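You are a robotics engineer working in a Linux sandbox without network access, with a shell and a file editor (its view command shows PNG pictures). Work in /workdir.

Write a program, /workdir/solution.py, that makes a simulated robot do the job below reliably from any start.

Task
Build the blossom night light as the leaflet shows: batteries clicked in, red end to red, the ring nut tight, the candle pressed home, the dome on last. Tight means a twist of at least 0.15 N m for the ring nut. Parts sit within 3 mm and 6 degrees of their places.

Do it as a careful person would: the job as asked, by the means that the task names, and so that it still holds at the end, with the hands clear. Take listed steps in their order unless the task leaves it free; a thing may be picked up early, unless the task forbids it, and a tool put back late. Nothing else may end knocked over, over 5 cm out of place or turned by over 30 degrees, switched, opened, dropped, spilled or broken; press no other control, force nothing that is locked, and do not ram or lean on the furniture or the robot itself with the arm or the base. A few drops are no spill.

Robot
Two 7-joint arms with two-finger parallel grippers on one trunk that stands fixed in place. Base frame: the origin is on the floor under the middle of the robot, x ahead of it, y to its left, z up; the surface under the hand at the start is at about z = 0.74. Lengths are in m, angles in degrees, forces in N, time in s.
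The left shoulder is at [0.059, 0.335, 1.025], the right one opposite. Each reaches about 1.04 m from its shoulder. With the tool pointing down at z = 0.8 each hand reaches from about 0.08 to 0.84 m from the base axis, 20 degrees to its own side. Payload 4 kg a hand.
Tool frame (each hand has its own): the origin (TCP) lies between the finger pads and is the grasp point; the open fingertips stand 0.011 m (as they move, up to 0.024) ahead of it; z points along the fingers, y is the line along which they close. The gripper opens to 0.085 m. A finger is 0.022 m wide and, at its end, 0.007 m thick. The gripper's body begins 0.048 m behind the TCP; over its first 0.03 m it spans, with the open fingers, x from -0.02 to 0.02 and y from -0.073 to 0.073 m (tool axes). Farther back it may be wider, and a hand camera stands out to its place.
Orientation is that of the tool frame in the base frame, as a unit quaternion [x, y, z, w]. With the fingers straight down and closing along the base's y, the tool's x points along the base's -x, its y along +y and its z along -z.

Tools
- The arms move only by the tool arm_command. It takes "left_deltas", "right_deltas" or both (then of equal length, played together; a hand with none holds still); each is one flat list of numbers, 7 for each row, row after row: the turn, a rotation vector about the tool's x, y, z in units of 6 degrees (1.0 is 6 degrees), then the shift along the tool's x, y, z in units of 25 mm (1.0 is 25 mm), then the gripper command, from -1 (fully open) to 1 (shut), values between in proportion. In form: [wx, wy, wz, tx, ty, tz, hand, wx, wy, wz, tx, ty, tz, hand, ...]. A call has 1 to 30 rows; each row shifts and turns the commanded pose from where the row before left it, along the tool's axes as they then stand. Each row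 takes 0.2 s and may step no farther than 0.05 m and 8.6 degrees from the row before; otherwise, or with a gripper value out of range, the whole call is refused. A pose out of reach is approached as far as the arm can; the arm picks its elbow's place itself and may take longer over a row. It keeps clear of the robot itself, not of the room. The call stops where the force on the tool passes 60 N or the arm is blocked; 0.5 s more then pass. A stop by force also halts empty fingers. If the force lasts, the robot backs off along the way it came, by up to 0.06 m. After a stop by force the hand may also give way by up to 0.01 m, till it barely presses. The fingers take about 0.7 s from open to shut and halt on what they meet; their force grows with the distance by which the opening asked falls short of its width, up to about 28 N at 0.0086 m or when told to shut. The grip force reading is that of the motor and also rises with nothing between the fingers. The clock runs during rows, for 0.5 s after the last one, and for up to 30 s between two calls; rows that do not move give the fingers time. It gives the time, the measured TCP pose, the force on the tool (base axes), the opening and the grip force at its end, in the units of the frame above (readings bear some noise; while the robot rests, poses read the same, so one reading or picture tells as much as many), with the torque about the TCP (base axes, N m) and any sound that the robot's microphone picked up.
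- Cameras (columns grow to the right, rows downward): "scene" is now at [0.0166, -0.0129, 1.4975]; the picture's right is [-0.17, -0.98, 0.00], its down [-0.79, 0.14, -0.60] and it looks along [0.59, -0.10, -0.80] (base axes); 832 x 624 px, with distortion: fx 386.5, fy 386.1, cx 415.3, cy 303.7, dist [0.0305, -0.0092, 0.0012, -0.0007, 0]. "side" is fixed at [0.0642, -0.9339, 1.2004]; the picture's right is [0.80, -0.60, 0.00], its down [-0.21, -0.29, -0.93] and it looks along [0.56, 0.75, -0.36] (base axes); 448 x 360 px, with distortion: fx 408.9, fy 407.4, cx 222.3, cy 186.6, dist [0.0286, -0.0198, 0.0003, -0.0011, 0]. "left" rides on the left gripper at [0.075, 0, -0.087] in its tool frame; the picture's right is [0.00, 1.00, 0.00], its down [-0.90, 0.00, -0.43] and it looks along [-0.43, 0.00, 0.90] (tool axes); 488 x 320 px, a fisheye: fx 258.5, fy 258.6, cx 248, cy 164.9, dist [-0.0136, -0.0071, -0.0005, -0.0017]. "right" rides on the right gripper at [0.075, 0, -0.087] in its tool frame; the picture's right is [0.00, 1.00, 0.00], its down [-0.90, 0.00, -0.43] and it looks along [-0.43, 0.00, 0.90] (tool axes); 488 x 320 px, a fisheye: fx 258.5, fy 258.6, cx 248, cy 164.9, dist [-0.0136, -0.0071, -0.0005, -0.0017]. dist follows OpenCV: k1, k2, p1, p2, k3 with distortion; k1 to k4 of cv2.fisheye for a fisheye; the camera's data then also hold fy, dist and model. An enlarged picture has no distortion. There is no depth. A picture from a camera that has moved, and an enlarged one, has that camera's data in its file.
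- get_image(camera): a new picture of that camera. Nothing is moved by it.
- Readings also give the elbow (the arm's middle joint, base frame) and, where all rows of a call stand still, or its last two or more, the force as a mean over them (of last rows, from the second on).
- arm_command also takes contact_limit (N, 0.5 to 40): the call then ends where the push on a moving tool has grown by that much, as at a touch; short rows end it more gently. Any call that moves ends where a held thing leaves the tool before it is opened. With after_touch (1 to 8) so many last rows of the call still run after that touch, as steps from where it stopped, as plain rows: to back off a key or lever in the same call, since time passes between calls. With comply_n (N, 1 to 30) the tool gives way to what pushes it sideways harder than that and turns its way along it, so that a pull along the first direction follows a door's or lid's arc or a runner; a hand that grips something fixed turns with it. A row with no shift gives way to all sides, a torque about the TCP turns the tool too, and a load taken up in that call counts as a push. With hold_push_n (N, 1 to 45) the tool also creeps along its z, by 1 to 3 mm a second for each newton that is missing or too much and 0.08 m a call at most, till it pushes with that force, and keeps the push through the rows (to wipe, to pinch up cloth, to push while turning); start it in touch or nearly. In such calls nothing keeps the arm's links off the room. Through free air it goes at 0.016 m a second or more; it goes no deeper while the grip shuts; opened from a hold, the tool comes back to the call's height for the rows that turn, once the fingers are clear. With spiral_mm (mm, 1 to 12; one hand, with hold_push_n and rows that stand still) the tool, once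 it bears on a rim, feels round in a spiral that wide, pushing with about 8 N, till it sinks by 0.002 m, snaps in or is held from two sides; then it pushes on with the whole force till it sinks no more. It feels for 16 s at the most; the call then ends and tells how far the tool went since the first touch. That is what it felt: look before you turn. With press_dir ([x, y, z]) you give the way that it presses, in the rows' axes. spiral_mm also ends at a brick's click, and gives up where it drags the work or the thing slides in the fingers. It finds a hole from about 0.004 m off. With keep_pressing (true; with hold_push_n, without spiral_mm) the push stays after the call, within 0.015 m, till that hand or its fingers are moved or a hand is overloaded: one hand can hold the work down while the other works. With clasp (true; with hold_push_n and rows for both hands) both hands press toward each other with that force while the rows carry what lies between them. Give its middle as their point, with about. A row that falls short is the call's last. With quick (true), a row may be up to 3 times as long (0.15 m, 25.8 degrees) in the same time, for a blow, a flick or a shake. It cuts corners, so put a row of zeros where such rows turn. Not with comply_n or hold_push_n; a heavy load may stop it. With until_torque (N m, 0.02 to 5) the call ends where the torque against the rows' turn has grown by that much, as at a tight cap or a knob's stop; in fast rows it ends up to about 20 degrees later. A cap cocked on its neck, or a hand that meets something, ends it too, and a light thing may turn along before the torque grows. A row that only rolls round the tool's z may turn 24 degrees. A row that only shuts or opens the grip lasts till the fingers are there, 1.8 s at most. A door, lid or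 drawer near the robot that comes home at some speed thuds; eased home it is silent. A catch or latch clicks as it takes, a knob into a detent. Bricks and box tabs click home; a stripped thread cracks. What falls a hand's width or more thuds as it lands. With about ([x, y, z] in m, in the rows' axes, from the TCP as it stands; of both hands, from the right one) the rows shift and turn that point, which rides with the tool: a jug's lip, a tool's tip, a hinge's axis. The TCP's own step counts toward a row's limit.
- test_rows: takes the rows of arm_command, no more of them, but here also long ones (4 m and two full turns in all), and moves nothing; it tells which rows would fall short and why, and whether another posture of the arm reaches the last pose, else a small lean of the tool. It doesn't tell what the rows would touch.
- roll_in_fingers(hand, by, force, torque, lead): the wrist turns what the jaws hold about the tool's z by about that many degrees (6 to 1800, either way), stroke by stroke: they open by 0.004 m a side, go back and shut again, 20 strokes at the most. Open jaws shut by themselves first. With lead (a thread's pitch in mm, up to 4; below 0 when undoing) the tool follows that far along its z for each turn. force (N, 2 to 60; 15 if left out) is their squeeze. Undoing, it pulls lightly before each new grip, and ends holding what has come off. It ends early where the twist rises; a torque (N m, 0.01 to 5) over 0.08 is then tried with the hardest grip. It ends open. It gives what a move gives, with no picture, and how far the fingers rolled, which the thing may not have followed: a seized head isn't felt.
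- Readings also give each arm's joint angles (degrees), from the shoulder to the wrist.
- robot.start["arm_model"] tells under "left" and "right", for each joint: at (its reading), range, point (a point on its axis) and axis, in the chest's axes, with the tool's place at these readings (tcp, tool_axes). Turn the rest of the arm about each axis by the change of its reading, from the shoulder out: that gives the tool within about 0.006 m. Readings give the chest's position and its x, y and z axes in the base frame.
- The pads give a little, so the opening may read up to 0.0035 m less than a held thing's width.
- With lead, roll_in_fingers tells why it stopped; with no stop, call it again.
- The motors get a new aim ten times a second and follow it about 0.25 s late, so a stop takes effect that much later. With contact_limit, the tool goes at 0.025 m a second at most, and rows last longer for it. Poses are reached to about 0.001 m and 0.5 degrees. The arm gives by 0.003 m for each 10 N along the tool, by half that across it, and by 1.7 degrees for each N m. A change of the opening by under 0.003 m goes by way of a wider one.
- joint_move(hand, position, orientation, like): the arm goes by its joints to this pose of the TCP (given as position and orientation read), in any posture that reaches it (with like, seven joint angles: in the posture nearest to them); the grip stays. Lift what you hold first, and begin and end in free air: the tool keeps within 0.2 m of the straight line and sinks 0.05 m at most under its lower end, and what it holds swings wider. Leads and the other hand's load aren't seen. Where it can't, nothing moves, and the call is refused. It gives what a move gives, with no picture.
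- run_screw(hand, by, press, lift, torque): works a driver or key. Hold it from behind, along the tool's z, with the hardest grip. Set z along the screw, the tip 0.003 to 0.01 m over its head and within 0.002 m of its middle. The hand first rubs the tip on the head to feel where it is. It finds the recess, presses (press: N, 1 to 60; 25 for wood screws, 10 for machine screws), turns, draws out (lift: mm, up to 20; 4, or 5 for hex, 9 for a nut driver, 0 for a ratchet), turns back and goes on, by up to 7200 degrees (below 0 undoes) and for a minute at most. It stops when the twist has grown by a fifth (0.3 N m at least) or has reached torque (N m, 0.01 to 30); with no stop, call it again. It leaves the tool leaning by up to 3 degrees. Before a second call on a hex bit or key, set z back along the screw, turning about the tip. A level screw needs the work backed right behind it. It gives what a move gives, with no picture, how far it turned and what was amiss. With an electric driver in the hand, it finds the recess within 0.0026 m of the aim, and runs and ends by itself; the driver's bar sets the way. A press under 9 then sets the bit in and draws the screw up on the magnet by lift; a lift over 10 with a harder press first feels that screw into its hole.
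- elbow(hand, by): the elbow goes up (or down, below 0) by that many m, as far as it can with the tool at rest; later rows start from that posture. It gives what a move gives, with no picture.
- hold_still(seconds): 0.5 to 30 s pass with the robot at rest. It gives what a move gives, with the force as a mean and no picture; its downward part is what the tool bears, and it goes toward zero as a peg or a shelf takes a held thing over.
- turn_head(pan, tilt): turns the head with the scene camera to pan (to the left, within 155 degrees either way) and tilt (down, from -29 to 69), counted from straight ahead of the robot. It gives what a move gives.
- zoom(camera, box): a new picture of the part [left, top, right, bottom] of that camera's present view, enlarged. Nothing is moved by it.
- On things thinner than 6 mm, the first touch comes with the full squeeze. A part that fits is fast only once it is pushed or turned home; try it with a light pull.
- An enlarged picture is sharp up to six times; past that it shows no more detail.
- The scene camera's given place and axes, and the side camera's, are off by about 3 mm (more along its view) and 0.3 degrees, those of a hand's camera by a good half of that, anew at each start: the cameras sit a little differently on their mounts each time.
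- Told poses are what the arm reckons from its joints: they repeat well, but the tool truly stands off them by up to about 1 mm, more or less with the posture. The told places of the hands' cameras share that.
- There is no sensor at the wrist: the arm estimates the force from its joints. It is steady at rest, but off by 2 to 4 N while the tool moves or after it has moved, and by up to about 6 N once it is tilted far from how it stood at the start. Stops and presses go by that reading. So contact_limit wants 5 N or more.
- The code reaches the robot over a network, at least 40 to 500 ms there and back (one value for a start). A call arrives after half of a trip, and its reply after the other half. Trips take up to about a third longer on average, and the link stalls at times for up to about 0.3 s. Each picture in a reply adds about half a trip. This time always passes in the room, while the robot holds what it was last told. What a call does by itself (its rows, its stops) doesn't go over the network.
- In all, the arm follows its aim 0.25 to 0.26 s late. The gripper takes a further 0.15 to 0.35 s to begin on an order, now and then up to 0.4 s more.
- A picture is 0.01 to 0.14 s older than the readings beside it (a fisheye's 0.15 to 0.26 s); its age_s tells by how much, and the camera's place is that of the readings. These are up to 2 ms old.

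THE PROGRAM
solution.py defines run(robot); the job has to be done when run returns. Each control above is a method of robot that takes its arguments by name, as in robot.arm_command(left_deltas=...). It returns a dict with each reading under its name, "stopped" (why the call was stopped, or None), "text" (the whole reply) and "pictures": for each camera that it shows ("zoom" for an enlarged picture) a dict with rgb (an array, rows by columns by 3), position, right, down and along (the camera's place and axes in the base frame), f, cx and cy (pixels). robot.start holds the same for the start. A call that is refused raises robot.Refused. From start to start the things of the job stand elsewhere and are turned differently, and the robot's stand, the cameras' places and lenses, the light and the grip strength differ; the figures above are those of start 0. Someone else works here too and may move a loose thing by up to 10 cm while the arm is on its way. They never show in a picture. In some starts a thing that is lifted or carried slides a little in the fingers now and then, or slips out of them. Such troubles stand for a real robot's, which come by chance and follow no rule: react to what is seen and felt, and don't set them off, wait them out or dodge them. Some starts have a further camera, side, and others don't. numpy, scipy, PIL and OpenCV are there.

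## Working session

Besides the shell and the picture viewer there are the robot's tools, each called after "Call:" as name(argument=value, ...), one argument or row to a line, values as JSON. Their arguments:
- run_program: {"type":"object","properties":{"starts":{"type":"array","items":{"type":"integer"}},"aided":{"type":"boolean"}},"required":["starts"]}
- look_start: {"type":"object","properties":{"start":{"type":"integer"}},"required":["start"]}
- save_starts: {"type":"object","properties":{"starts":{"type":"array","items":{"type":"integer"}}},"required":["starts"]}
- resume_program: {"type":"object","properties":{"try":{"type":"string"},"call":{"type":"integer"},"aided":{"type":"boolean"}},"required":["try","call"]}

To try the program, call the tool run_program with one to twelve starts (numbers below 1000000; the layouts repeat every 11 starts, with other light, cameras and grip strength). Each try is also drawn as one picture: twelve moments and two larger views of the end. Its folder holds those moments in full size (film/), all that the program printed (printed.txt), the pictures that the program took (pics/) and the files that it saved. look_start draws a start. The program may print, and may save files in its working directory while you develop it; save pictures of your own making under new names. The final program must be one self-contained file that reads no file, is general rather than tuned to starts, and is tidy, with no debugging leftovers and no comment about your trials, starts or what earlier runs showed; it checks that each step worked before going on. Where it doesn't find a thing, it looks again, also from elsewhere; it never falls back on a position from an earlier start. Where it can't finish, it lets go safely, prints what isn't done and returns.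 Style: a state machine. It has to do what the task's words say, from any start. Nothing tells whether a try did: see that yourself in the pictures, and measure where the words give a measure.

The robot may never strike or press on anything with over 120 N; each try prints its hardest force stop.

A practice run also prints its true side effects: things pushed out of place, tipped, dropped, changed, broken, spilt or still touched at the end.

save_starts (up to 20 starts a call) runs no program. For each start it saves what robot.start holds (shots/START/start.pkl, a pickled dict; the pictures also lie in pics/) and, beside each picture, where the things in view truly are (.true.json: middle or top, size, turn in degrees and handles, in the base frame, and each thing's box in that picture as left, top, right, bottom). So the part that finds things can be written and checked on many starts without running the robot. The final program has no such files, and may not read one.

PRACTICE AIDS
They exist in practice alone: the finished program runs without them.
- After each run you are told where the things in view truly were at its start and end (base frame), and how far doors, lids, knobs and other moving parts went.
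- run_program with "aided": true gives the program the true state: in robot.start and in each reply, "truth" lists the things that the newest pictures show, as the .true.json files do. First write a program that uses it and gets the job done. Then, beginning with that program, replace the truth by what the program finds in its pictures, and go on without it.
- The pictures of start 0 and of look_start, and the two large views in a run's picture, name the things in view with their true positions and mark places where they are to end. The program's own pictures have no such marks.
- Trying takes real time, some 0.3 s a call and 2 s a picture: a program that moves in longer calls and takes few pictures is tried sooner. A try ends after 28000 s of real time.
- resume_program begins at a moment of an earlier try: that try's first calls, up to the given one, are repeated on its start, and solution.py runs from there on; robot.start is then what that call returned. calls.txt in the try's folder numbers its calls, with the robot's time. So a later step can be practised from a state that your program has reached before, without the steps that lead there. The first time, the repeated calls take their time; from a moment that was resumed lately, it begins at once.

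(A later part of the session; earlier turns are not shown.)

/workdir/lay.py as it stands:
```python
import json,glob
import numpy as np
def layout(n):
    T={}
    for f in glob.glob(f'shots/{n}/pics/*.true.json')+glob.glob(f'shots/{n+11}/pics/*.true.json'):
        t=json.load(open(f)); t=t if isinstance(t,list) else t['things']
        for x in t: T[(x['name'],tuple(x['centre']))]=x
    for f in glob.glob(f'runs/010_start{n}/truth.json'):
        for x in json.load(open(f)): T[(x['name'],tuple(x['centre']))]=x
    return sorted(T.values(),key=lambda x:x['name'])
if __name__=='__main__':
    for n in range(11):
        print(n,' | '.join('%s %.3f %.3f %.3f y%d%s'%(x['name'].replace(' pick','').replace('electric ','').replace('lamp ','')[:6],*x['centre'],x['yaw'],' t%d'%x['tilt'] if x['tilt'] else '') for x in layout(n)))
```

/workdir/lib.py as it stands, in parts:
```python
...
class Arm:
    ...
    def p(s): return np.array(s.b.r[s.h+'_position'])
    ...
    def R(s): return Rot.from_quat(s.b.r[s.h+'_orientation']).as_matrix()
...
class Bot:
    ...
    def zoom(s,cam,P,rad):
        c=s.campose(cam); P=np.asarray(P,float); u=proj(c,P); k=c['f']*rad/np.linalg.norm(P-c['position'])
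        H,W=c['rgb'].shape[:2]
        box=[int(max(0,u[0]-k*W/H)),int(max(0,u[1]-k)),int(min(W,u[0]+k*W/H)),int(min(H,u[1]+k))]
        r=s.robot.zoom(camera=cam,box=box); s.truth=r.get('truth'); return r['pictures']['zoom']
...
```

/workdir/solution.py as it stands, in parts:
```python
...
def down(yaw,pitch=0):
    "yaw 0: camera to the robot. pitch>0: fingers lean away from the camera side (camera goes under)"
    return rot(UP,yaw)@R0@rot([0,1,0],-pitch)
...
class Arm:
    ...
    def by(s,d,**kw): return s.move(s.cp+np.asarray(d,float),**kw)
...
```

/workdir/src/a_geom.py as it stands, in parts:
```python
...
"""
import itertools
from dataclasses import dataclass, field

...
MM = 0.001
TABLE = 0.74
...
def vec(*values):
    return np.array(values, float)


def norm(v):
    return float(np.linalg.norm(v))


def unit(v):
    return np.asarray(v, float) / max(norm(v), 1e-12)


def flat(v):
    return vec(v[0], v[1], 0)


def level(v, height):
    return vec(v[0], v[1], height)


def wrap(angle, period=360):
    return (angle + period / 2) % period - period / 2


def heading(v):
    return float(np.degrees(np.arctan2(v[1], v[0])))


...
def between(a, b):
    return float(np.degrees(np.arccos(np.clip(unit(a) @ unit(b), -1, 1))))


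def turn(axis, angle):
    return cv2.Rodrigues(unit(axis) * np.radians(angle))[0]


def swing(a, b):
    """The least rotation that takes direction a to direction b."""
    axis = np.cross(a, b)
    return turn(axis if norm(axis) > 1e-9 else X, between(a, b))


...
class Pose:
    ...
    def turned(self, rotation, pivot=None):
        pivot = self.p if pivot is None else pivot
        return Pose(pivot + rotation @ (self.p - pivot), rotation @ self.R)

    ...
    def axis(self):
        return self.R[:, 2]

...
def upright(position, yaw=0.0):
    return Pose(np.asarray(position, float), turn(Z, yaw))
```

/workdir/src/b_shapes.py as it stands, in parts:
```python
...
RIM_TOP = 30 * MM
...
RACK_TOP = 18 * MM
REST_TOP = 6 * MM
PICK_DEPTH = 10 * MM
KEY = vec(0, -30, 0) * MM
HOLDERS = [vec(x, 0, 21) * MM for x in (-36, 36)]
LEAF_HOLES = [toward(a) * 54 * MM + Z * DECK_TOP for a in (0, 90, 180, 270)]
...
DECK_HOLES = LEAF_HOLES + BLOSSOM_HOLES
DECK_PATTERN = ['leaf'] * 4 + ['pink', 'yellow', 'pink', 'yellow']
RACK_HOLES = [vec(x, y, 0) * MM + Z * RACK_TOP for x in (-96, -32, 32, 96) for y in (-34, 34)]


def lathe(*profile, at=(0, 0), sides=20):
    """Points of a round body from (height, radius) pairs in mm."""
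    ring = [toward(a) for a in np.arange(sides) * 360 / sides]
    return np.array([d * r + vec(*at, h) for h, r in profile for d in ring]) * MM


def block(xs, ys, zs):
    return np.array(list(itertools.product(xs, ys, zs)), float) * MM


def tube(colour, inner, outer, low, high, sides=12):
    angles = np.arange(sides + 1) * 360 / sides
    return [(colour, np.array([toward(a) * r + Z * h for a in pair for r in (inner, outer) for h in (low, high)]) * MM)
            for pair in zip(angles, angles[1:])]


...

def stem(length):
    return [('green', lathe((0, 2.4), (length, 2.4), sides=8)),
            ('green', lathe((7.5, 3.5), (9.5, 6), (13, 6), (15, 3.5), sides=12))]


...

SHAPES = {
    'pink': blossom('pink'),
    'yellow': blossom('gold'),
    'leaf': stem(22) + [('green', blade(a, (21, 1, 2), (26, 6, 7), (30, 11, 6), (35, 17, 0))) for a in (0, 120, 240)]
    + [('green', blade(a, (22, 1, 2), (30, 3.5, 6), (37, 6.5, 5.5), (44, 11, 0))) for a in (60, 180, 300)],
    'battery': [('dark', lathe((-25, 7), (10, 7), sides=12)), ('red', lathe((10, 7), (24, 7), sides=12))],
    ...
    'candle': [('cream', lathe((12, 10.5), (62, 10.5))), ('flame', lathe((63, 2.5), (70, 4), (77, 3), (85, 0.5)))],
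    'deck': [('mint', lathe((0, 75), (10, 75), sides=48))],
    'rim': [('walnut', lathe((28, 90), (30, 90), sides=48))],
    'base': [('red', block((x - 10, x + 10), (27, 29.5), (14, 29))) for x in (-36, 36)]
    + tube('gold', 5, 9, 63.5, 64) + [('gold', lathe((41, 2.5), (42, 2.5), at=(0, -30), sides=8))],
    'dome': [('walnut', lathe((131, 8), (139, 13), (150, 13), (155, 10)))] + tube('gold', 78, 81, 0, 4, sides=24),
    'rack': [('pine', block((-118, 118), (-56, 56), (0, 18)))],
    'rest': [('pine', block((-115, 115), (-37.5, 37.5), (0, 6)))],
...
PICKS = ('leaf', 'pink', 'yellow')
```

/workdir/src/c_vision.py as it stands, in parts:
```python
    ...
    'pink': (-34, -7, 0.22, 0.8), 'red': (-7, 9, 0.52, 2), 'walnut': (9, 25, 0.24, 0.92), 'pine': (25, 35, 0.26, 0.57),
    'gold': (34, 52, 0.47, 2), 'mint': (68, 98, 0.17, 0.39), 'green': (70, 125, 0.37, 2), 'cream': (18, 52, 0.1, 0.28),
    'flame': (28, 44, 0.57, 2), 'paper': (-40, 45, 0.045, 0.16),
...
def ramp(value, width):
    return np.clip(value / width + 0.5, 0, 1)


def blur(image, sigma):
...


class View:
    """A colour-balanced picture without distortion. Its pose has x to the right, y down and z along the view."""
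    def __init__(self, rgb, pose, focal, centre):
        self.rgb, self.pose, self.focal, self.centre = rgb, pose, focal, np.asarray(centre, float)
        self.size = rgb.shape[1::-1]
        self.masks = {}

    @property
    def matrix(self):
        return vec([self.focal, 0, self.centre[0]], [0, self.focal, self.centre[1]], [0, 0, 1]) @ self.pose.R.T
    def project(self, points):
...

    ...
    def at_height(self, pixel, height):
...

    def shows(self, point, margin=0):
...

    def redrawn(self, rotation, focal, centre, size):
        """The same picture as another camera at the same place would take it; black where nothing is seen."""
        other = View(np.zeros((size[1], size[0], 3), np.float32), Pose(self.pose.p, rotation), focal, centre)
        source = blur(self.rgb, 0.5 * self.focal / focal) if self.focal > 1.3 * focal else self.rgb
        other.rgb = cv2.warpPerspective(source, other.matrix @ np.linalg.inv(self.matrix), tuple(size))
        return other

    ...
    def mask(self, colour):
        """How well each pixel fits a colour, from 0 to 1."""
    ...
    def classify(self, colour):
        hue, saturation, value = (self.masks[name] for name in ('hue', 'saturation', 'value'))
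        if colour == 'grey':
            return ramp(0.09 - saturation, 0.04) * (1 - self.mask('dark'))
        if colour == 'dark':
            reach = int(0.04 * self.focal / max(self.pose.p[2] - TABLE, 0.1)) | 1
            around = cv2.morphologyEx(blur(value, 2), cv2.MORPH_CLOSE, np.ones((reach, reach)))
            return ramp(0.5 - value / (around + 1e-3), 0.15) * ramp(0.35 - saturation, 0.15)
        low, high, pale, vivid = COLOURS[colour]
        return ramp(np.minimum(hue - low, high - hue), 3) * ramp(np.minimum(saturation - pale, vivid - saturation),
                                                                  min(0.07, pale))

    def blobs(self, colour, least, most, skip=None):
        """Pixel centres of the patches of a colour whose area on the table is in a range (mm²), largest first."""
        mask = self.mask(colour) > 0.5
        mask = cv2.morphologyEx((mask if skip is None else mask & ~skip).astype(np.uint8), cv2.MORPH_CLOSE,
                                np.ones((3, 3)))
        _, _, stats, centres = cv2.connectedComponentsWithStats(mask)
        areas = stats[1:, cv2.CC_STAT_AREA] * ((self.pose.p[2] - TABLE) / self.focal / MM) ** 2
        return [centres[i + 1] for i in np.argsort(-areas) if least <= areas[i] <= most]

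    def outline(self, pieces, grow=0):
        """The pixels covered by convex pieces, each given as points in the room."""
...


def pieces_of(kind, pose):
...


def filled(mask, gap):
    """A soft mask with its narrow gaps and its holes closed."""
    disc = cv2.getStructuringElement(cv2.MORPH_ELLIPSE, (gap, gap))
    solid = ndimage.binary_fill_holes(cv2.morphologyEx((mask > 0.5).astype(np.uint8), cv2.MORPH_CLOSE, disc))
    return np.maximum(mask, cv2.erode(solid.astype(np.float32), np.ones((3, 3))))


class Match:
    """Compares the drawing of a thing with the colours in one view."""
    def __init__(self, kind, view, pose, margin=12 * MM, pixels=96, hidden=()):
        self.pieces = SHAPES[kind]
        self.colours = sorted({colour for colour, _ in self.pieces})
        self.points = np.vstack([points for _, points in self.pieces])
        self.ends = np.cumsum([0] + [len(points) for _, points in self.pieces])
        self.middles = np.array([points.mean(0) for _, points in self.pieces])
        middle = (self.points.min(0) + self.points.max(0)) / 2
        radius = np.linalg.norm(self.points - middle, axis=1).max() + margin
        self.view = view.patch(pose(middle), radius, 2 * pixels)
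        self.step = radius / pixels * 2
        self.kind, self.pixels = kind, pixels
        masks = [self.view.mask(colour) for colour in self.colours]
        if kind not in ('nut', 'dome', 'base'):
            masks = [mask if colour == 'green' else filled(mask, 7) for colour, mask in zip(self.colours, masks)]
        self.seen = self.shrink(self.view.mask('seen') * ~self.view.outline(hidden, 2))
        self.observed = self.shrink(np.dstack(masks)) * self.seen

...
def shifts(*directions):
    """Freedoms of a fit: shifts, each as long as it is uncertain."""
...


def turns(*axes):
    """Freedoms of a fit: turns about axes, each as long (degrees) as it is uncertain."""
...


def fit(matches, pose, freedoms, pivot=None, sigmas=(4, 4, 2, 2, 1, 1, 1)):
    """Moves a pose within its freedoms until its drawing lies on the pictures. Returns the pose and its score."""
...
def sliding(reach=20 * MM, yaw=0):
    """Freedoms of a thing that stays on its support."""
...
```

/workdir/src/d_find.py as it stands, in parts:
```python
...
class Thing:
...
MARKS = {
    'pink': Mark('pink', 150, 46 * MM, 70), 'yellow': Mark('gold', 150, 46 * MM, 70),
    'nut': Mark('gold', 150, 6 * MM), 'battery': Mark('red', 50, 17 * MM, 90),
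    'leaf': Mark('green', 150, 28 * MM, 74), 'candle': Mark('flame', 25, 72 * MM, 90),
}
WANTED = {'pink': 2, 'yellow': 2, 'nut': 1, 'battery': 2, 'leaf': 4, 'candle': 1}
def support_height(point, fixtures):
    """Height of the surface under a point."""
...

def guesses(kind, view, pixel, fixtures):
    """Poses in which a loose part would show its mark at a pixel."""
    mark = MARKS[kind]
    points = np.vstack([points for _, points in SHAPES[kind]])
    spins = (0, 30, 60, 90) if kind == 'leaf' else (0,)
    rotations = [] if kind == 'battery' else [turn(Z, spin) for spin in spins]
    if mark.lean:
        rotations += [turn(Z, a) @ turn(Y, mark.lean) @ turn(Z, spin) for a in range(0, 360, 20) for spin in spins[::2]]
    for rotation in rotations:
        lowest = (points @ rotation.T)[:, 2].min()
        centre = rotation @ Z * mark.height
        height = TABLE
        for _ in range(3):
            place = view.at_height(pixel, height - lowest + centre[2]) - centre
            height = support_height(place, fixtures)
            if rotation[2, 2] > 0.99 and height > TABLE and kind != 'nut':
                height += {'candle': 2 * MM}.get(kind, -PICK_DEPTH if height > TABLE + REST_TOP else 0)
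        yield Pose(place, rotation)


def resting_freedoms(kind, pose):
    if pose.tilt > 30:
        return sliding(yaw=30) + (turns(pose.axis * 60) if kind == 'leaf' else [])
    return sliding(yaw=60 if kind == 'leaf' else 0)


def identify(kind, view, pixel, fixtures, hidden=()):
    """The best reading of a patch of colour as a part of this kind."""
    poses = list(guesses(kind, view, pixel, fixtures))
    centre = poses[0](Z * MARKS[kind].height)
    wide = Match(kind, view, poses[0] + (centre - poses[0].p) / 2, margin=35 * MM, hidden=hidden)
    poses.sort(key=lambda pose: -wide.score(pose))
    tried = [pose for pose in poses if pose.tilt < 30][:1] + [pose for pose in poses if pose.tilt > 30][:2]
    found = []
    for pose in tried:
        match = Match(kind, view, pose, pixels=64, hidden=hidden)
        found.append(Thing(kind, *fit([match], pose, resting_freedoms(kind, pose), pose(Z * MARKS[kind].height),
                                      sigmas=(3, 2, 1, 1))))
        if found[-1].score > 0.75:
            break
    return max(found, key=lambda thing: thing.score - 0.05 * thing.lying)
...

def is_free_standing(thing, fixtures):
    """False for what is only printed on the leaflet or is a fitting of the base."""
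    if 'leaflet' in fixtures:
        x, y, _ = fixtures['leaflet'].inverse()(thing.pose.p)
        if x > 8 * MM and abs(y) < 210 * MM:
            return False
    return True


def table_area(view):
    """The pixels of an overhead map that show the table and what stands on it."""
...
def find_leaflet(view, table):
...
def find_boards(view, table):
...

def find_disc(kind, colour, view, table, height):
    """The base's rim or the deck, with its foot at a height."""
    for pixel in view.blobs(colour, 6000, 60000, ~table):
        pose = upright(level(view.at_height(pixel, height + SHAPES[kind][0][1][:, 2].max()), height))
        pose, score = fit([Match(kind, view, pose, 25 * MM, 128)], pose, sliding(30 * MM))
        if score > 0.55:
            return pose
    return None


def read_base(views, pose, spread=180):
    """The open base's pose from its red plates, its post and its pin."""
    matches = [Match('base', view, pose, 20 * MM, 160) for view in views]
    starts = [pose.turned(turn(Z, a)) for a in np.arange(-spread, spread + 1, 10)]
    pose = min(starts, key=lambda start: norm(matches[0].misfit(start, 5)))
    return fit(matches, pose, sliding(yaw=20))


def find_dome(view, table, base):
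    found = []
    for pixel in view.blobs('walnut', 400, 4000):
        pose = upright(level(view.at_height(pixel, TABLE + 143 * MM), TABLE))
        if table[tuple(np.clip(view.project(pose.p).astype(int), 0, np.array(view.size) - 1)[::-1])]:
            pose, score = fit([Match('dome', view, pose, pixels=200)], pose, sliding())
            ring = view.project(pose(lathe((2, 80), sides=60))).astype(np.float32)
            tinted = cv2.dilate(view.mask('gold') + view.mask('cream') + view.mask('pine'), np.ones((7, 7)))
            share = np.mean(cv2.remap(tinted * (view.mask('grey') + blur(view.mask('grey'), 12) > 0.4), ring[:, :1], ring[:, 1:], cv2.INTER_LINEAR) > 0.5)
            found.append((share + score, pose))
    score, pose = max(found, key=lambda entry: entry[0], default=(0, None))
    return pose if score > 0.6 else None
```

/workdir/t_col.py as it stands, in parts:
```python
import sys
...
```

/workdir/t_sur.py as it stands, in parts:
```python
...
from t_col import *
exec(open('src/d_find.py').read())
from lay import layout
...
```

View /workdir/v/a.png

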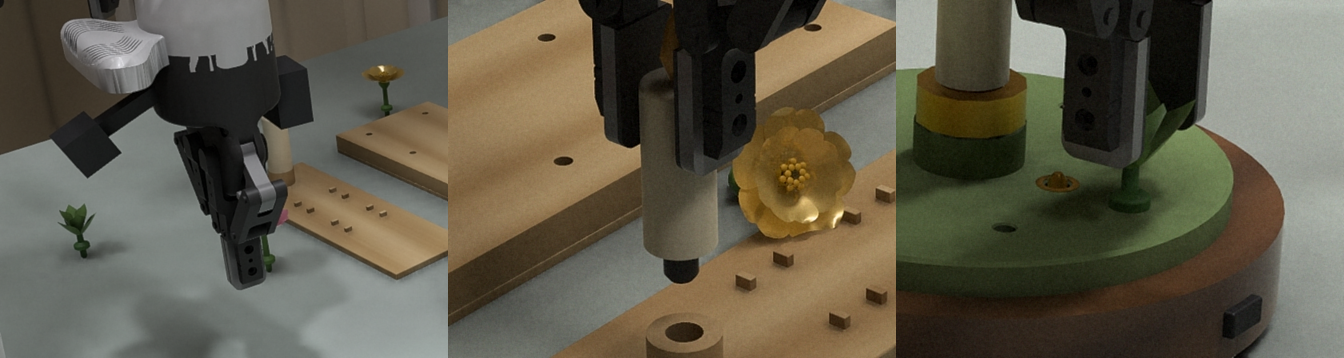

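```bash
cd /workdir
cat > src/e_room.py <<'E'
# --------------------------------------------------------------------------------------------------- clearance

FINGER_WIDTH = 22 * MM
CAMERA = vec(0.075, 0, -0.087)


def tip(opening):
    """How far the fingertips stand ahead of the tool's origin."""
    return 0.0243 - 0.0571 + np.sqrt(0.0571 ** 2 - max(0.0, opening / 2 - 0.006) ** 2)


def tool_rotation(facing, pitch=0.0):
    """Fingers down with the camera on the side of a heading; a positive pitch tips them away from that side."""
    return turn(Z, facing) @ np.diag([1.0, -1.0, -1.0]) @ turn(Y, -pitch)


def finger_sections(opening):
    """Cross-sections (half width, inner y, outer y, z) of one finger and its links from the tip back."""
    pad, end = opening / 2, tip(opening)
    knuckle = -0.063 - 0.28 * opening
    return [(0.011, pad, pad + 0.0075, end), (0.011, pad, pad + 0.013, end - 0.036),
            (0.0135, pad, pad + 0.027, end - 0.0445), (0.0135, pad, pad + 0.0315, end - 0.051),
            (0.0135, 0.02, 0.061 + 0.12 * opening, knuckle)]


def finger_pieces(opening):
    """Convex pieces, in the tool frame, of what the hand hides from its own camera."""
    sections = [[vec(sx * half, y, z) for sx in (-1, 1) for y in (inner, outer)]
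                for half, inner, outer, z in finger_sections(opening)]
    link = [vec(x, y, z) for x in (-0.02, 0.02) for y, z in (
        (opening / 2, tip(opening) - 0.04), (opening / 2 + 0.015, tip(opening) - 0.04), (0.007, -0.07), (0.02, -0.07))]
    pieces = [np.array(a + b) for a, b in zip(sections, sections[1:])] + [np.array(link)]
    return [piece * vec(1, side, 1) for piece in pieces for side in (-1, 1)]


def hand_points(opening):
    """Points on the outside of the hand and the wrist in the tool frame."""
    points = []
    sections = np.array(finger_sections(opening))
    for a, b in zip(sections, sections[1:]):
        for half, inner, outer, z in np.linspace(a, b, 5):
            points += [(x, y, z) for x in np.linspace(-half, half, 4) for y in (inner, (inner + outer) / 2, outer)]
    for y, z in np.linspace((opening / 2 + 0.008, tip(opening) - 0.04), (0.013, -0.075), 5):
        points += [(x, y + dy, z) for x in (-0.02, 0.02) for dy in (-0.006, 0.006)]
    points = np.vstack([points, np.array(points) * vec(1, -1, 1)])
    body = lathe((-62, 20), (-78, 34), (-100, 39), (-125, 39), *[(-z, 47) for z in range(150, 380, 30)])
    boxes = [block((56, 75, 94), (-15, 0, 15), (-106, -87, -68)), block((-62, -45), (-20, 0, 20), (-150, -110)),
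             block((55, 85), (-50, -17, 17, 50), (-200, -160))]
    return np.vstack([points, body, *boxes])


class Room:
    """What stands on the table, as upright rings and boxes, and how far points are from it."""

    def __init__(self, things):
        self.rings, self.boxes = [], []
        for thing in things:
            self.add(thing.kind, thing.pose)
        self.rings = np.array(self.rings).reshape(-1, 5)

    def ring(self, point, outer, top, inner=-1000):
        self.rings.append([point[0], point[1], inner * MM, outer * MM, point[2] + top * MM])

    def add(self, kind, pose):
        boxes = {'rack': ((0, 0, 18), (118, 56), 0), 'rest': ((0, 0, 9), (40, 24), 0),
                 'leaflet': ((95, 0, 140), (100, 215), 1.4)}
        if kind in boxes:
            middle, half, slope = boxes[kind]
            self.boxes.append((Pose(pose(vec(*middle) * MM), pose.R).inverse(), vec(*half) * MM, slope))
        if kind == 'rest':
            self.boxes.append(((pose + Z * REST_TOP).inverse(), vec(115, 37.5) * MM, 0))
        elif kind == 'base':
            self.ring(pose.p, 90, 30, inner=61)
            self.ring(pose.p, 9, 64)
            self.ring(pose(KEY), 3, 43)
        elif kind == 'dome':
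            for outer, top in ((81, 85), (72, 112), (50, 131), (14, 155)):
                self.ring(pose.p, outer, top)
        elif kind == 'deck':
            self.ring(pose.p, 75, 10)
            self.ring(pose.p, 16, 22)
        elif kind == 'nut':
            self.ring(pose.p, 16, 11)
        elif kind in BEADS:
            for height, radius in BEADS[kind]:
                self.ring(pose(Z * height * MM), radius, radius * np.sin(np.radians(pose.tilt)))

    def clearance(self, points):
        """The least distance from the points to anything that stands on the table; negative inside."""
        least = 0.1
        low, high = points.min(0), points.max(0)
        for x, y, inner, outer, top in self.rings:
            if low[2] - top < least and max(low[0] - x, x - high[0], low[1] - y, y - high[1]) - outer < least:
                radius = np.hypot(points[:, 0] - x, points[:, 1] - y)
                least = min(least, gap(np.maximum(radius - outer, inner - radius), points[:, 2] - top))
        for inverse, half, slope in self.boxes:
            local = inverse(points)
            beside = np.maximum(np.abs(local[:, 0]) - half[0], np.abs(local[:, 1]) - half[1])
            least = min(least, gap(beside, (local[:, 2] - slope * local[:, 0]) / np.hypot(1, slope)))
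        return least


def gap(beside, above):
    return float(np.where((beside > 0) & (above > 0), np.hypot(beside, above), np.maximum(beside, above)).min())


# Slender parts as (height, radius) pairs in mm along their axes.
BEADS = {
    'leaf': ((3, 4), (13, 6), (24, 6), (34, 11), (44, 15.5)),
    'pink': ((3, 4), (13, 6), (24, 4), (36, 8), (50, 20.5)),
    'yellow': ((3, 4), (13, 6), (24, 4), (36, 8), (50, 20.5)),
    'battery': ((-19, 8), (-6, 8), (6, 8), (19, 8)),
    'candle': ((6, 6), (20, 11), (34, 11), (48, 11), (62, 11), (74, 5), (85, 5)),
}


E
cat > src/f_robot.py <<'E'
# -------------------------------------------------------------------------------------------- arms and cameras

class Hitch(Exception):
    """A step did not go as planned."""


class Camera:
    """One camera with its colour balance and the correction of its place on its mount."""

    def __init__(self, robot, name, picture, mount):
        self.robot, self.name, self.mount = robot, name, mount
        self.fisheye = picture.get('model') == 'fisheye'
        self.error = Pose(np.zeros(3))
        self.nominal = View(picture['rgb'], mount().inverse() @ self.told(picture), picture['f'],
                            [picture['cx'], picture['cy']])
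        self.balance = np.ones(3, np.float32)
        self.balance_on_table(picture)

    @staticmethod
    def told(picture):
        axes = np.column_stack([picture[axis] for axis in ('right', 'down', 'along')])
        return Pose(np.array(picture['position'], float), Rotation.from_matrix(axes).as_matrix())

    def balance_on_table(self, picture):
        """The table is the largest area of one pale tint in the part of the picture where it can be."""
        rgb = blur(np.asarray(picture['rgb'], np.float32), 2) + 1
        spots = vec(*itertools.product(np.linspace(0.3, 0.85, 50), np.linspace(-0.45, 0.4, 70), [TABLE]))
        pixels = self.pixels(spots).astype(int)
        pixels = pixels[np.all((pixels >= 0) & (pixels < rgb.shape[1::-1]), axis=1)]
        samples = rgb[pixels[:, 1], pixels[:, 0]]
        samples = samples[(samples.min(1) > 55) & (samples.max(1) < 245)]
        tints = samples / samples[:, 1:2]
        tints = tints[np.abs(tints - 1).max(1) < 0.25]
        support = [np.sum(np.abs(tints - tint).max(1) < 0.012) for tint in tints[::10]]
        if support:
            commonest = tints[::10][np.argmax(support)]
            self.balance = tints[np.abs(tints - commonest).max(1) < 0.02].mean(0).astype(np.float32)

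    def pixels(self, points):
        """About where points are in the camera's whole picture."""
        local = (self.mount() @ self.nominal.pose).inverse()(points)
        off_axis = np.maximum(np.hypot(local[..., :1], local[..., 1:2]), 1e-9)
        angle = np.arctan2(off_axis, local[..., 2:])
        spread = angle if self.fisheye else np.tan(np.minimum(angle, 1.5))
        return self.nominal.centre + self.nominal.focal * spread * local[..., :2] / off_axis

    def look(self, point, radius):
        """An enlarged picture of the surroundings of a point."""
        width, height = self.nominal.size
        half = self.nominal.focal * np.arctan2(radius, norm(point - (self.mount() @ self.nominal.pose).p))
        half = np.minimum(vec(half * (1 if self.fisheye else width / height), half), (width / 2, height / 2))
        middle = np.clip(self.pixels(point), half, (width, height) - half)
        box = [int(edge) for edge in (*(middle - half), *(middle + half))]
        picture = self.robot.zoom(camera=self.name, box=box)['pictures']['zoom']
        rgb = np.maximum(picture['rgb'], 1).astype(np.float32) / 255 / self.balance
        view = View(rgb, self.told(picture), picture['f'], [picture['cx'], picture['cy']])
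        view.mount, view.told = self.mount(), view.pose
        view.pose = self.corrected(view, self.error)
        return view

    def corrected(self, view, error):
        frame = view.mount @ self.nominal.pose
        return frame @ error @ frame.inverse() @ view.told

    def calibrate(self, sightings, target=None):
        """Finds the mount's error from (view, points, pixels) triples. With a target, the points are in its frame
        and its place on the table is found as well and returned."""
        def unpack(values):
            error = Pose(values[:3] * 2 * MM, cv2.Rodrigues(np.radians(values[3:6] * 0.25))[0])
            place = target.turned(turn(Z, values[8])) + flat(values[6:8] * 5 * MM) if target else Pose(np.zeros(3))
            return error, place

        def misfit(values):
            error, place = unpack(values)
            errors = [values]
            for view, points, pixels in sightings:
                view.pose = self.corrected(view, error)
                scale = norm(place(points).mean(0) - view.pose.p) / view.focal / (0.3 * MM)
                errors.append((view.project(place(points)) - pixels).ravel() * scale)
            return np.concatenate(errors)

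        values = optimize.least_squares(misfit, np.zeros(9), loss='soft_l1').x
        if np.median(np.abs(misfit(values)[9:])) > 4 or np.abs(values[:6]).max() > 8:
            raise Hitch(f'the pictures of the {self.name} camera do not agree')
        self.error, place = unpack(values)
        return place


class Arm:
    """One arm: where it can go, and moving it there."""

    ROLL_LIMIT = 150

    def __init__(self, robot, name, readings):
        self.robot, self.name, self.readings = robot, name, readings
        self.side = 1 if name == 'left' else -1
        model = robot.start['arm_model'][name]
        joints = np.array(model['point'])
        self.shoulder = robot.start['chest position'] + joints[1] @ np.array(robot.start['chest axes'])
        self.upper, self.fore = norm(joints[3] - joints[1]), norm(joints[5] - joints[3])
        self.hand = norm(model['tcp'] - joints[5])
        self.asked = 0.085
        self.held = None
        self.sounds = ''
        picture = robot.start.get('pictures', {}).get(name) or robot.get_image(camera=name)['pictures'][name]
        self.camera = Camera(robot, name, picture, lambda: self.pose)

    @property
    def pose(self):
        return Pose(np.array(self.readings[self.name + '_position']),
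                    Rotation.from_quat(self.readings[self.name + '_orientation']).as_matrix())

    @property
    def opening(self):
        return self.readings[self.name + '_opening']

    @property
    def roll(self):
        return self.side * self.readings[self.name + '_joint angles'][6]

    @property
    def fingers(self):
        return [self.pose(piece) for piece in finger_pieces(self.opening + (2 * MM if self.held else 0))]

    def slack(self, pose):
        """How much farther the wrist could be from the shoulder."""
        return self.upper + self.fore - norm(pose.p - pose.axis * self.hand - self.shoulder)

    def forearm(self, pose):
        span = pose.p - pose.axis * self.hand - self.shoulder
        length = min(norm(span), self.upper + self.fore - MM)
        along = (self.upper ** 2 - self.fore ** 2 + length ** 2) / (2 * length)
        outward = turn(span, -20 * self.side) @ unit(np.cross(np.cross(span, Z), span))
        return unit(unit(span) * (length - along) - outward * np.sqrt(max(self.upper ** 2 - along ** 2, 0)))

    def roll_at(self, pose):
        """About the angle of the last joint at a pose, counted about the tool's z."""
        return -heading(-np.cross(self.forearm(pose), pose.axis) @ pose.R) + 90

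    def comfort(self, pose):
        """A cost for standing at a pose, or None where the arm cannot."""
        slack = self.slack(pose)
        bend = np.cross(self.forearm(pose), pose.axis)
        level_bend = bend @ unit(np.cross(Z, pose.p - pose.axis * self.hand - self.shoulder))
        if not 6 * MM < slack < 0.45 or abs(wrap(self.roll_at(pose))) > self.ROLL_LIMIT:
            return None
        if not 28 < between(self.forearm(pose), pose.axis) < 110 or level_bend < 0:
            return None
        return max(0, 1 - slack / 0.025) + max(0, abs(wrap(self.roll_at(pose))) - 120) / 40

    def pulled_in(self, pose):
        """The pose, drawn level toward the shoulder as far as needed to reach it."""
        for _ in range(60):
            if self.slack(pose) > 8 * MM:
                break
            pose = pose + unit(flat(self.shoulder - pose.p + pose.axis * self.hand)) * 5 * MM
        return pose

    def command(self, poses, **options):
        """Moves the tool through poses, one row each. Returns why it stopped early, or None."""
        grip = float(np.clip(1 - 2 * self.asked / 0.085, -1, 1))
        steps = [a.inverse() @ b for a, b in zip([self.pose] + poses, poses)]
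        rows = [[*np.degrees(cv2.Rodrigues(step.R)[0].ravel()) / 6, *step.p / 0.025, grip] for step in steps]
        self.sounds = ''
        for first in range(0, len(rows), 30):
            deltas = {self.name + '_deltas': [float(value) for row in rows[first:first + 30] for value in row]}
            reply = self.robot.arm_command(**deltas, **options)
            self.readings.update(reply)
            self.sounds += ' '.join(line for line in reply['text'].split('\n') if 'heard' in line)
            if self.held and self.opening < self.held.width - 8 * MM:
                raise Hitch(f'the {self.held.kind} left the fingers')
            if reply['stopped'] or 'out of reach' in reply['text']:
                return reply['stopped'] or 'out of reach'
        return None

    def line(self, start, end, step):
        """Rows along a straight line."""
        spin = cv2.Rodrigues(end.R @ start.R.T)[0].ravel()
        count = max(1, int(np.ceil(max(norm(end.p - start.p) / step, np.degrees(norm(spin)) / 8))))
        return [start.turned(cv2.Rodrigues(spin * k)[0]) + (end.p - start.p) * k
                for k in np.arange(1, count + 1) / count]

    def rolling(self, start, angle, step=23.0, advance=0.0):
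        """Rows that roll the tool about its own z."""
        count = int(np.ceil(abs(angle) / step))
        return [start.turned(turn(start.axis, angle * k)) + start.axis * advance * k
                for k in np.arange(1, count + 1) / max(count, 1)]

    def sweep(self, start, end, step):
        """Rows from one pose to another that roll the way round which the last joint allows."""
        def base(k):
            return start.turned(turn(np.cross(start.axis, end.axis) + 1e-9, k * lean)) + (end.p - start.p) * k

        lean = between(start.axis, end.axis)
        drift = np.unwrap(np.radians([self.roll_at(base(k)) for k in np.linspace(0, 1, 8)]))
        arrival = self.roll + np.degrees(drift[-1] - drift[0])
        spin = heading(end.R[:, 0] @ base(1).R)
        spin += 360 * round((wrap(self.roll_at(end)) - arrival - spin) / 360)
        count = max(1, int(np.ceil(max(norm(end.p - start.p) / step, lean / 6))))
        during = np.clip(spin, *vec(-1, 1) * count * np.sqrt(8.2 ** 2 - (lean / count) ** 2))
        before = spin - during if abs(self.roll) > abs(wrap(self.roll_at(end))) else 0
        rows = self.rolling(start, before)
        rows += [base(k).turned(turn(base(k).axis, before + during * k)) for k in np.arange(1, count + 1) / count]
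        return rows + self.rolling(rows[-1], spin - during - before)

    def travel(self, target, room):
        """Goes to a pose over the top of whatever is in the way."""
        start = self.pose
        points = np.vstack([hand_points(max(self.asked, self.opening)), hand_points(self.opening)[::3]])
        if self.held:
            points = np.vstack([points] + pieces_of(self.held.kind, self.held.pose))
        wanted = 8 * MM + min(0.25 * norm(flat(target.p - start.p)), 17 * MM)
        for height in np.arange(max(start.p[2], target.p[2]), 1.25, 0.015):
            rise, fall = (self.pulled_in(Pose(level(pose.p, height), pose.R)) for pose in (start, target))
            route = self.sweep(rise, fall, 0.035 if self.held else 0.048)
            if all(room.clearance(pose(points)) > wanted for pose in [rise] + route):
                break
        else:
            raise Hitch('no free way for the hand')
        rows = self.line(start, rise, 0.025) + [rise] if norm(rise.p - start.p) > 2 * MM else []
        rows += route
        if norm(fall.p - target.p) > 2 * MM:
            rows += [fall] + self.line(fall, target, 0.025)
        stopped = self.command(rows)
        if not stopped and (norm(self.pose.p - target.p) > 2.5 * MM or between(self.pose.R[:, 0], target.R[:, 0]) > 2):
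            stopped = self.command(self.line(self.pose, target, 0.02))
        if stopped or norm(self.pose.p - target.p) > 4 * MM:
            raise Hitch(f'the {self.name} arm did not get where it was sent ({stopped})')

    def move(self, target, step=0.02, **options):
        return self.command(self.line(self.pose, target, step), **options)

    def shift(self, offset, step=0.02, **options):
        return self.move(self.pose + offset, step, **options)

    def lift(self, height):
        """Goes straight up, gently at first, and inward only where the reach demands it."""
        clear = self.pose + Z * min(height, 0.02)
        rows = self.line(self.pose, clear, 0.007)
        if height > 0.02:
            rows += self.line(clear, self.pulled_in(self.pose + Z * height), 0.02)
        if self.command(rows):
            raise Hitch(f'the {self.name} hand could not rise')

    def grip(self, opening):
        self.asked = opening
        self.command([self.pose])

    def release(self, extra=8 * MM):
        self.held = None
        self.grip(min(self.opening + extra, 0.085))

    def press(self, force, spiral=0):
        """Pushes straight down, feeling round for a hole if a spiral's width is given."""
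        options = {'spiral_mm': spiral} if spiral else {}
        self.command([self.pose] * 2, hold_push_n=force, press_dir=[float(v) for v in -Z @ self.pose.R], **options)


E
```

```text
(no output)
```

```bash
cd /workdir && python3 - <<'E'
s=open('src/b_shapes.py').read()
s=s.replace("""    'deck': [('mint', lathe((0, 75), (10, 75), sides=48))],
""","""    'deck': [('lime', lathe((0, 75), (10, 75), sides=48))],
    'deck marks': pits(DECK_HOLES) + [('gold', lathe((10, 5.5), at=(0, -30), sides=12))],
    'rack marks': pits(RACK_HOLES),
""")
s=s.replace("""def stem(length):""","""def pits(holes):
    return [('pit', lathe((0, 2.9), sides=12) + hole) for hole in holes]


def stem(length):""")
open('src/b_shapes.py','w').write(s)
s=open('src/c_vision.py').read()
s=s.replace("'mint': (68, 98, 0.17, 0.39)","'lime': (66, 125, 0.16, 2)")
s=s.replace("""        self.masks = {}

""","""        self.masks = {}
        self.hidden = []

""",1)
s=s.replace("""        other.rgb = cv2.warp""","""        other.hidden = self.hidden
        other.rgb = cv2.warp""")
s=s.replace("""        if colour == 'dark':
            reach = int(0.04 * self.focal / max(self.pose.p[2] - TABLE, 0.1)) | 1
            around = cv2.morphologyEx(blur(value, 2), cv2.MORPH_CLOSE, np.ones((reach, reach)))
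            return ramp(0.5 - value / (around + 1e-3), 0.15) * ramp(0.35 - saturation, 0.15)
""","""        if colour == 'dark':
            return ramp(0.5 - self.shade(40 * MM), 0.15) * ramp(0.35 - saturation, 0.15)
        if colour == 'pit':
            return ramp(0.68 - self.shade(9 * MM), 0.25)
""")
s=s.replace("""    def blobs(self""","""    def shade(self, width):
        \"\"\"Each pixel's brightness as a share of that around it, for dark spots up to a width.\"\"\"
        size = int(width * self.focal * max(-self.pose.axis[2], 0.6) / max(self.pose.p[2] - TABLE - 0.03, 0.08)) | 1
        value = self.masks['value']
        return value / (cv2.morphologyEx(blur(value, 1), cv2.MORPH_CLOSE, np.ones((size, size))) + 1e-3)

    def blobs(self""")
s=s.replace("""        mask = self.mask(colour) > 0.5
""","""        mask = (self.mask(colour) > 0.5) & ~self.outline(self.hidden)
""")
s=s.replace("""        if kind not in ('nut', 'dome', 'base'):
            masks = [mask if colour == 'green' else filled(mask, 7) for colour, mask in zip(self.colours, masks)]
""","""        if kind not in ('nut', 'dome', 'base'):
            masks = [mask if colour in ('green', 'pit') else filled(mask, 7) for colour, mask in zip(self.colours, masks)]
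""")
s=s.replace("~self.view.outline(hidden, 2)","~self.view.outline([*hidden, *view.hidden], 2)")
open('src/c_vision.py','w').write(s)
s=open('src/f_robot.py').read()
s=s.replace("""    def __init__(self, robot, name, picture, mount):
        self.robot, self.name, self.mount = robot, name, mount
""","""    def __init__(self, robot, name, picture, mount=lambda: Pose(np.zeros(3)), hides=list):
        self.robot, self.name, self.mount, self.hides = robot, name, mount, hides
""")
s=s.replace("view.mount, view.told = self.mount(), view.pose","view.mount, view.told, view.hidden = self.mount(), view.pose, self.hides()")
s=s.replace("picture, lambda: self.pose)","picture, lambda: self.pose, lambda: self.fingers)")
open('src/f_robot.py','w').write(s)

s=open('src/d_find.py').read()
a=s.index('def guesses'); b=s.index('def is_free_standing')
s=s[:a]+'''def guesses(kind, view, pixel, fixtures):
    """Poses in which a loose part would show its mark at a pixel."""
    mark = MARKS[kind]
    points = np.vstack([points for _, points in SHAPES[kind]])
    spins = (0, 30, 60, 90) if kind == 'leaf' else (0,)
    rotations = [] if kind == 'battery' else [turn(Z, spin) for spin in spins]
    if mark.lean:
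        rotations += [turn(Z, a) @ turn(Y, mark.lean) @ turn(Z, spin) for a in range(0, 360, 20) for spin in spins[::2]]
    floors = {support_height(view.at_height(pixel, TABLE + h * MM), fixtures) for h in range(0, 100, 8)}
    for rotation, floor in itertools.product(rotations, floors):
        height = floor - (points @ rotation.T)[:, 2].min()
        if rotation[2, 2] > 0.99 and kind == 'candle':
            height = TABLE + SOCKET_FLOOR
        elif rotation[2, 2] > 0.99 and kind in PICKS and floor >= TABLE + RACK_TOP:
            height -= PICK_DEPTH
        centre = rotation @ Z * mark.height
        place = view.at_height(pixel, height + centre[2]) - centre
        if len(floors) == 1 or any(support_height(place + d * 8 * MM, fixtures) == floor for d in (X, -X, Y, -Y)):
            yield Pose(place, rotation)


def resting_freedoms(kind, pose):
    if pose.tilt > 30:
        return sliding(yaw=30) + (turns(pose.axis * 60) if kind == 'leaf' else [])
    return sliding(yaw=60 if kind == 'leaf' else 0)


def identify(kind, views, overhead, pixel, fixtures):
    """The best reading of the patch of colour at a pixel of an overhead map as a part of this kind."""
    poses = list(guesses(kind, overhead, pixel, fixtures))
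    if not poses:
        return Thing(kind, Pose(np.zeros(3)), 0)
    wide = [Match(kind, view, poses[0], margin=45 * MM) for view in views]
    poses.sort(key=lambda pose: -sum(match.score(pose) for match in wide))
    found = []
    for pose in [pose for pose in poses if pose.tilt < 30][:2] + [pose for pose in poses if pose.tilt > 30][:2]:
        matches = [Match(kind, view, pose, pixels=64) for view in views]
        freedoms = resting_freedoms(kind, pose) + (shifts(Z * 4 * MM) if len(views) > 1 else [])
        found.append(Thing(kind, *fit(matches, pose, freedoms, pose(Z * MARKS[kind].height), (3, 2, 1, 1))))
        if found[-1].score > 0.8:
            break
    return max(found, key=lambda thing: thing.score - 0.05 * thing.lying)


def find_loose(view, fixtures, table, known=()):
    """The loose parts in an overhead map, besides the known things."""
    found = []
    skip = view.outline([piece for thing in known for piece in pieces_of(thing.kind, thing.pose)], 3) | ~table
    for kinds in (('pink',), ('candle',), ('yellow', 'nut'), ('battery',), ('leaf',)):
        mark = MARKS[kinds[0]]
        for _ in range(2):
            fresh = []
            for pixel in view.blobs(mark.colour, mark.least, 6000, skip):
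                thing = max((identify(kind, [view], view, pixel, fixtures) for kind in kinds), key=lambda t: t.score)
                if thing.score > 0.42 and is_free_standing(thing, fixtures) and all(
                        norm(thing.middle - other.middle) > 12 * MM for other in found + fresh):
                    fresh.append(thing)
            found += fresh
            skip |= view.outline([piece for thing in fresh for piece in pieces_of(thing.kind, thing.pose)], 3)
            if not fresh:
                break
    return sorted(found, key=lambda thing: -thing.score)


def measure_loose(thing, views, fixtures):
    """A part's pose from close views of where it was last seen, or None."""
    mark = MARKS[thing.kind]
    overhead = views[-1].overhead(thing.middle, (0.06, 0.06), 0.4 * MM)
    pixels = sorted(overhead.blobs(mark.colour, mark.least, 9000), key=lambda p: norm(p - overhead.centre_of_picture))
    found = [identify(thing.kind, views, overhead, pixel, fixtures) for pixel in pixels[:3]]
    found = [t for t in found if t.score > 0.4 and is_free_standing(t, fixtures)]
    if not found:
        return None
    best = max(found, key=lambda t: t.score - 6 * norm(t.middle - thing.middle))
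    freedoms = resting_freedoms(best.kind, best.pose) + shifts(Z * (6 if best.lying else 2) * MM)
    if best.lying:
        freedoms += turns(unit(np.cross(Z, best.pose.axis)) * 8)
    matches = [Match(best.kind, view, best.pose, 8 * MM, 128) for view in views]
    return Thing(best.kind, *fit(matches, best.pose, freedoms, best.middle, (3, 2, 1, 1, 1)))


'''+s[b:]
s=s.replace("overhead.centre_of_picture","np.array(overhead.size) / 2")
a=s.index('def read_base'); b=s.index('def find_dome')
s=s[:a]+'''def read_marks(kind, views, pose, spread, hidden=()):
    """The pose of the open base, the deck or the rack from its small marks, given its middle and its yaw within a
    spread. Returns the pose and the fit's score."""
    marks = kind if kind == 'base' else kind + ' marks'
    matches = [Match(marks, view, pose, 15 * MM, 200, hidden) for view in views]
    starts = [pose.turned(turn(Z, a)) for a in np.arange(-spread, spread + 1, 5)]
    pose = min(starts, key=lambda start: sum(norm(match.misfit(start, 3)) for match in matches))
    if kind == 'deck':
        matches += [Match(kind, view, pose, 15 * MM, 200, hidden) for view in views]
    return fit(matches, pose, sliding(yaw=20), sigmas=(5, 3, 2, 1, 1))


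def hole_pixels(view, holes):
    """Which of the holes show as clean dark spots near where they are expected, and the pixels of their middles."""
    found = {}
    for i, hole in enumerate(holes):
        if view.shows(hole, 12):
            spot = view.overhead(hole, (9 * MM, 9 * MM), 0.2 * MM)
            value = blur(spot.rgb.max(2), 1)
            rim = np.median(np.concatenate([value[0], value[-1], value[:, 0], value[:, -1]]))
            count, _, stats, centres = cv2.connectedComponentsWithStats((value < 0.68 * rim).astype(np.uint8))
            round_ones = [k for k in range(1, count) if 22 <= stats[k, 2:4].min() and stats[k, 2:4].max() <= 35
                          and stats[k, 4] > 0.68 * stats[k, 2] * stats[k, 3]]
            if len(round_ones) == 1 and not spot.outline(view.hidden).any():
                found[i] = view.project(spot.at_height(centres[round_ones[0]], hole[2]))
    return list(found), np.array(list(found.values())).reshape(-1, 2)


'''+s[b:]
s=s.replace("def find_dome(view, table, base):","def find_dome(view, table):")
open('src/d_find.py','w').write(s)
s=open('src/b_shapes.py').read()
s=s.replace("PICK_DEPTH = 10 * MM\n","PICK_DEPTH = 10 * MM\nSOCKET_FLOOR = 8 * MM\n")
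open('src/b_shapes.py','w').write(s)
E
cat > src/g_plan.py <<'E'
# ---------------------------------------------------------------------------------------------------- planning

# Where along its axis a part is gripped, its width there, and how far the fingertips may reach past that point (mm).
GRIPS = {
    'leaf': (42, 29, (12,)), 'pink': (49, 40, (12, 6)), 'yellow': (49, 40, (12, 6)), 'candle': (52, 21, (10,)),
    'battery': (0, 14, (4,)), 'nut': (7, 31.5, (4,)), 'deck': (17, 32, (5,)), 'dome': (145, 27, (11,)),
}
PITCHES = (0, 8, -8, 16, -16, 24, -24, 32, -32, 40, -40)


@dataclass
class Grasp:
    """A part in the fingers: its pose and the gripped point in the tool frame, its width and the opening before."""
    kind: str
    pose: Pose
    point: np.ndarray
    width: float
    opening: float


@dataclass(eq=False)
class Place:
    """Where a part may go: a pose on the lamp, on the rack or in the room, whether any turn about the vertical will
    do, how far the tool may lean there and over what height it has to come straight down."""
    frame: str
    pose: Pose
    any_turn: bool
    lean: float
    drop: float = 0.035
    cost: float = 0.0
    slot: object = None


@dataclass
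class Plan:
    """Who takes a part with which tool pose, and the tool pose at its place, in that place's frame."""
    cost: float
    arm: Arm
    take: Pose
    grasp: Grasp
    place: Place
    put: Pose


def grasps(thing, pitch, floor):
    """(cost, tool pose, grasp) for each way of gripping a part with the tool at a pitch."""
    height, width, depths = GRIPS[thing.kind]
    pose, along = thing.pose, heading(thing.pose.axis)
    if not thing.lying:
        pose = pose.turned(swing(pose.axis, Z), pose(Z * height * MM))
        ways = [(0, facing, pose, height, width, 14) for facing in range(0, 360, 15)]
    else:
        ways = [(0, along + side, pose, height, width, spare) for side in (0, 180) for spare in (14, 8)]
    if thing.kind == 'battery':
        ways += [(1.5, along + side + skew, pose.turned(turn(Z, skew)), 0, width, 14 + 0.4 * abs(skew))
                 for side in (0, 180) for skew in (-30, -15, 15, 30)]
        ways += [(3, along + side, pose, 0, 50, 14) for side in (90, 270)]
    elif thing.lying and thing.kind in PICKS:
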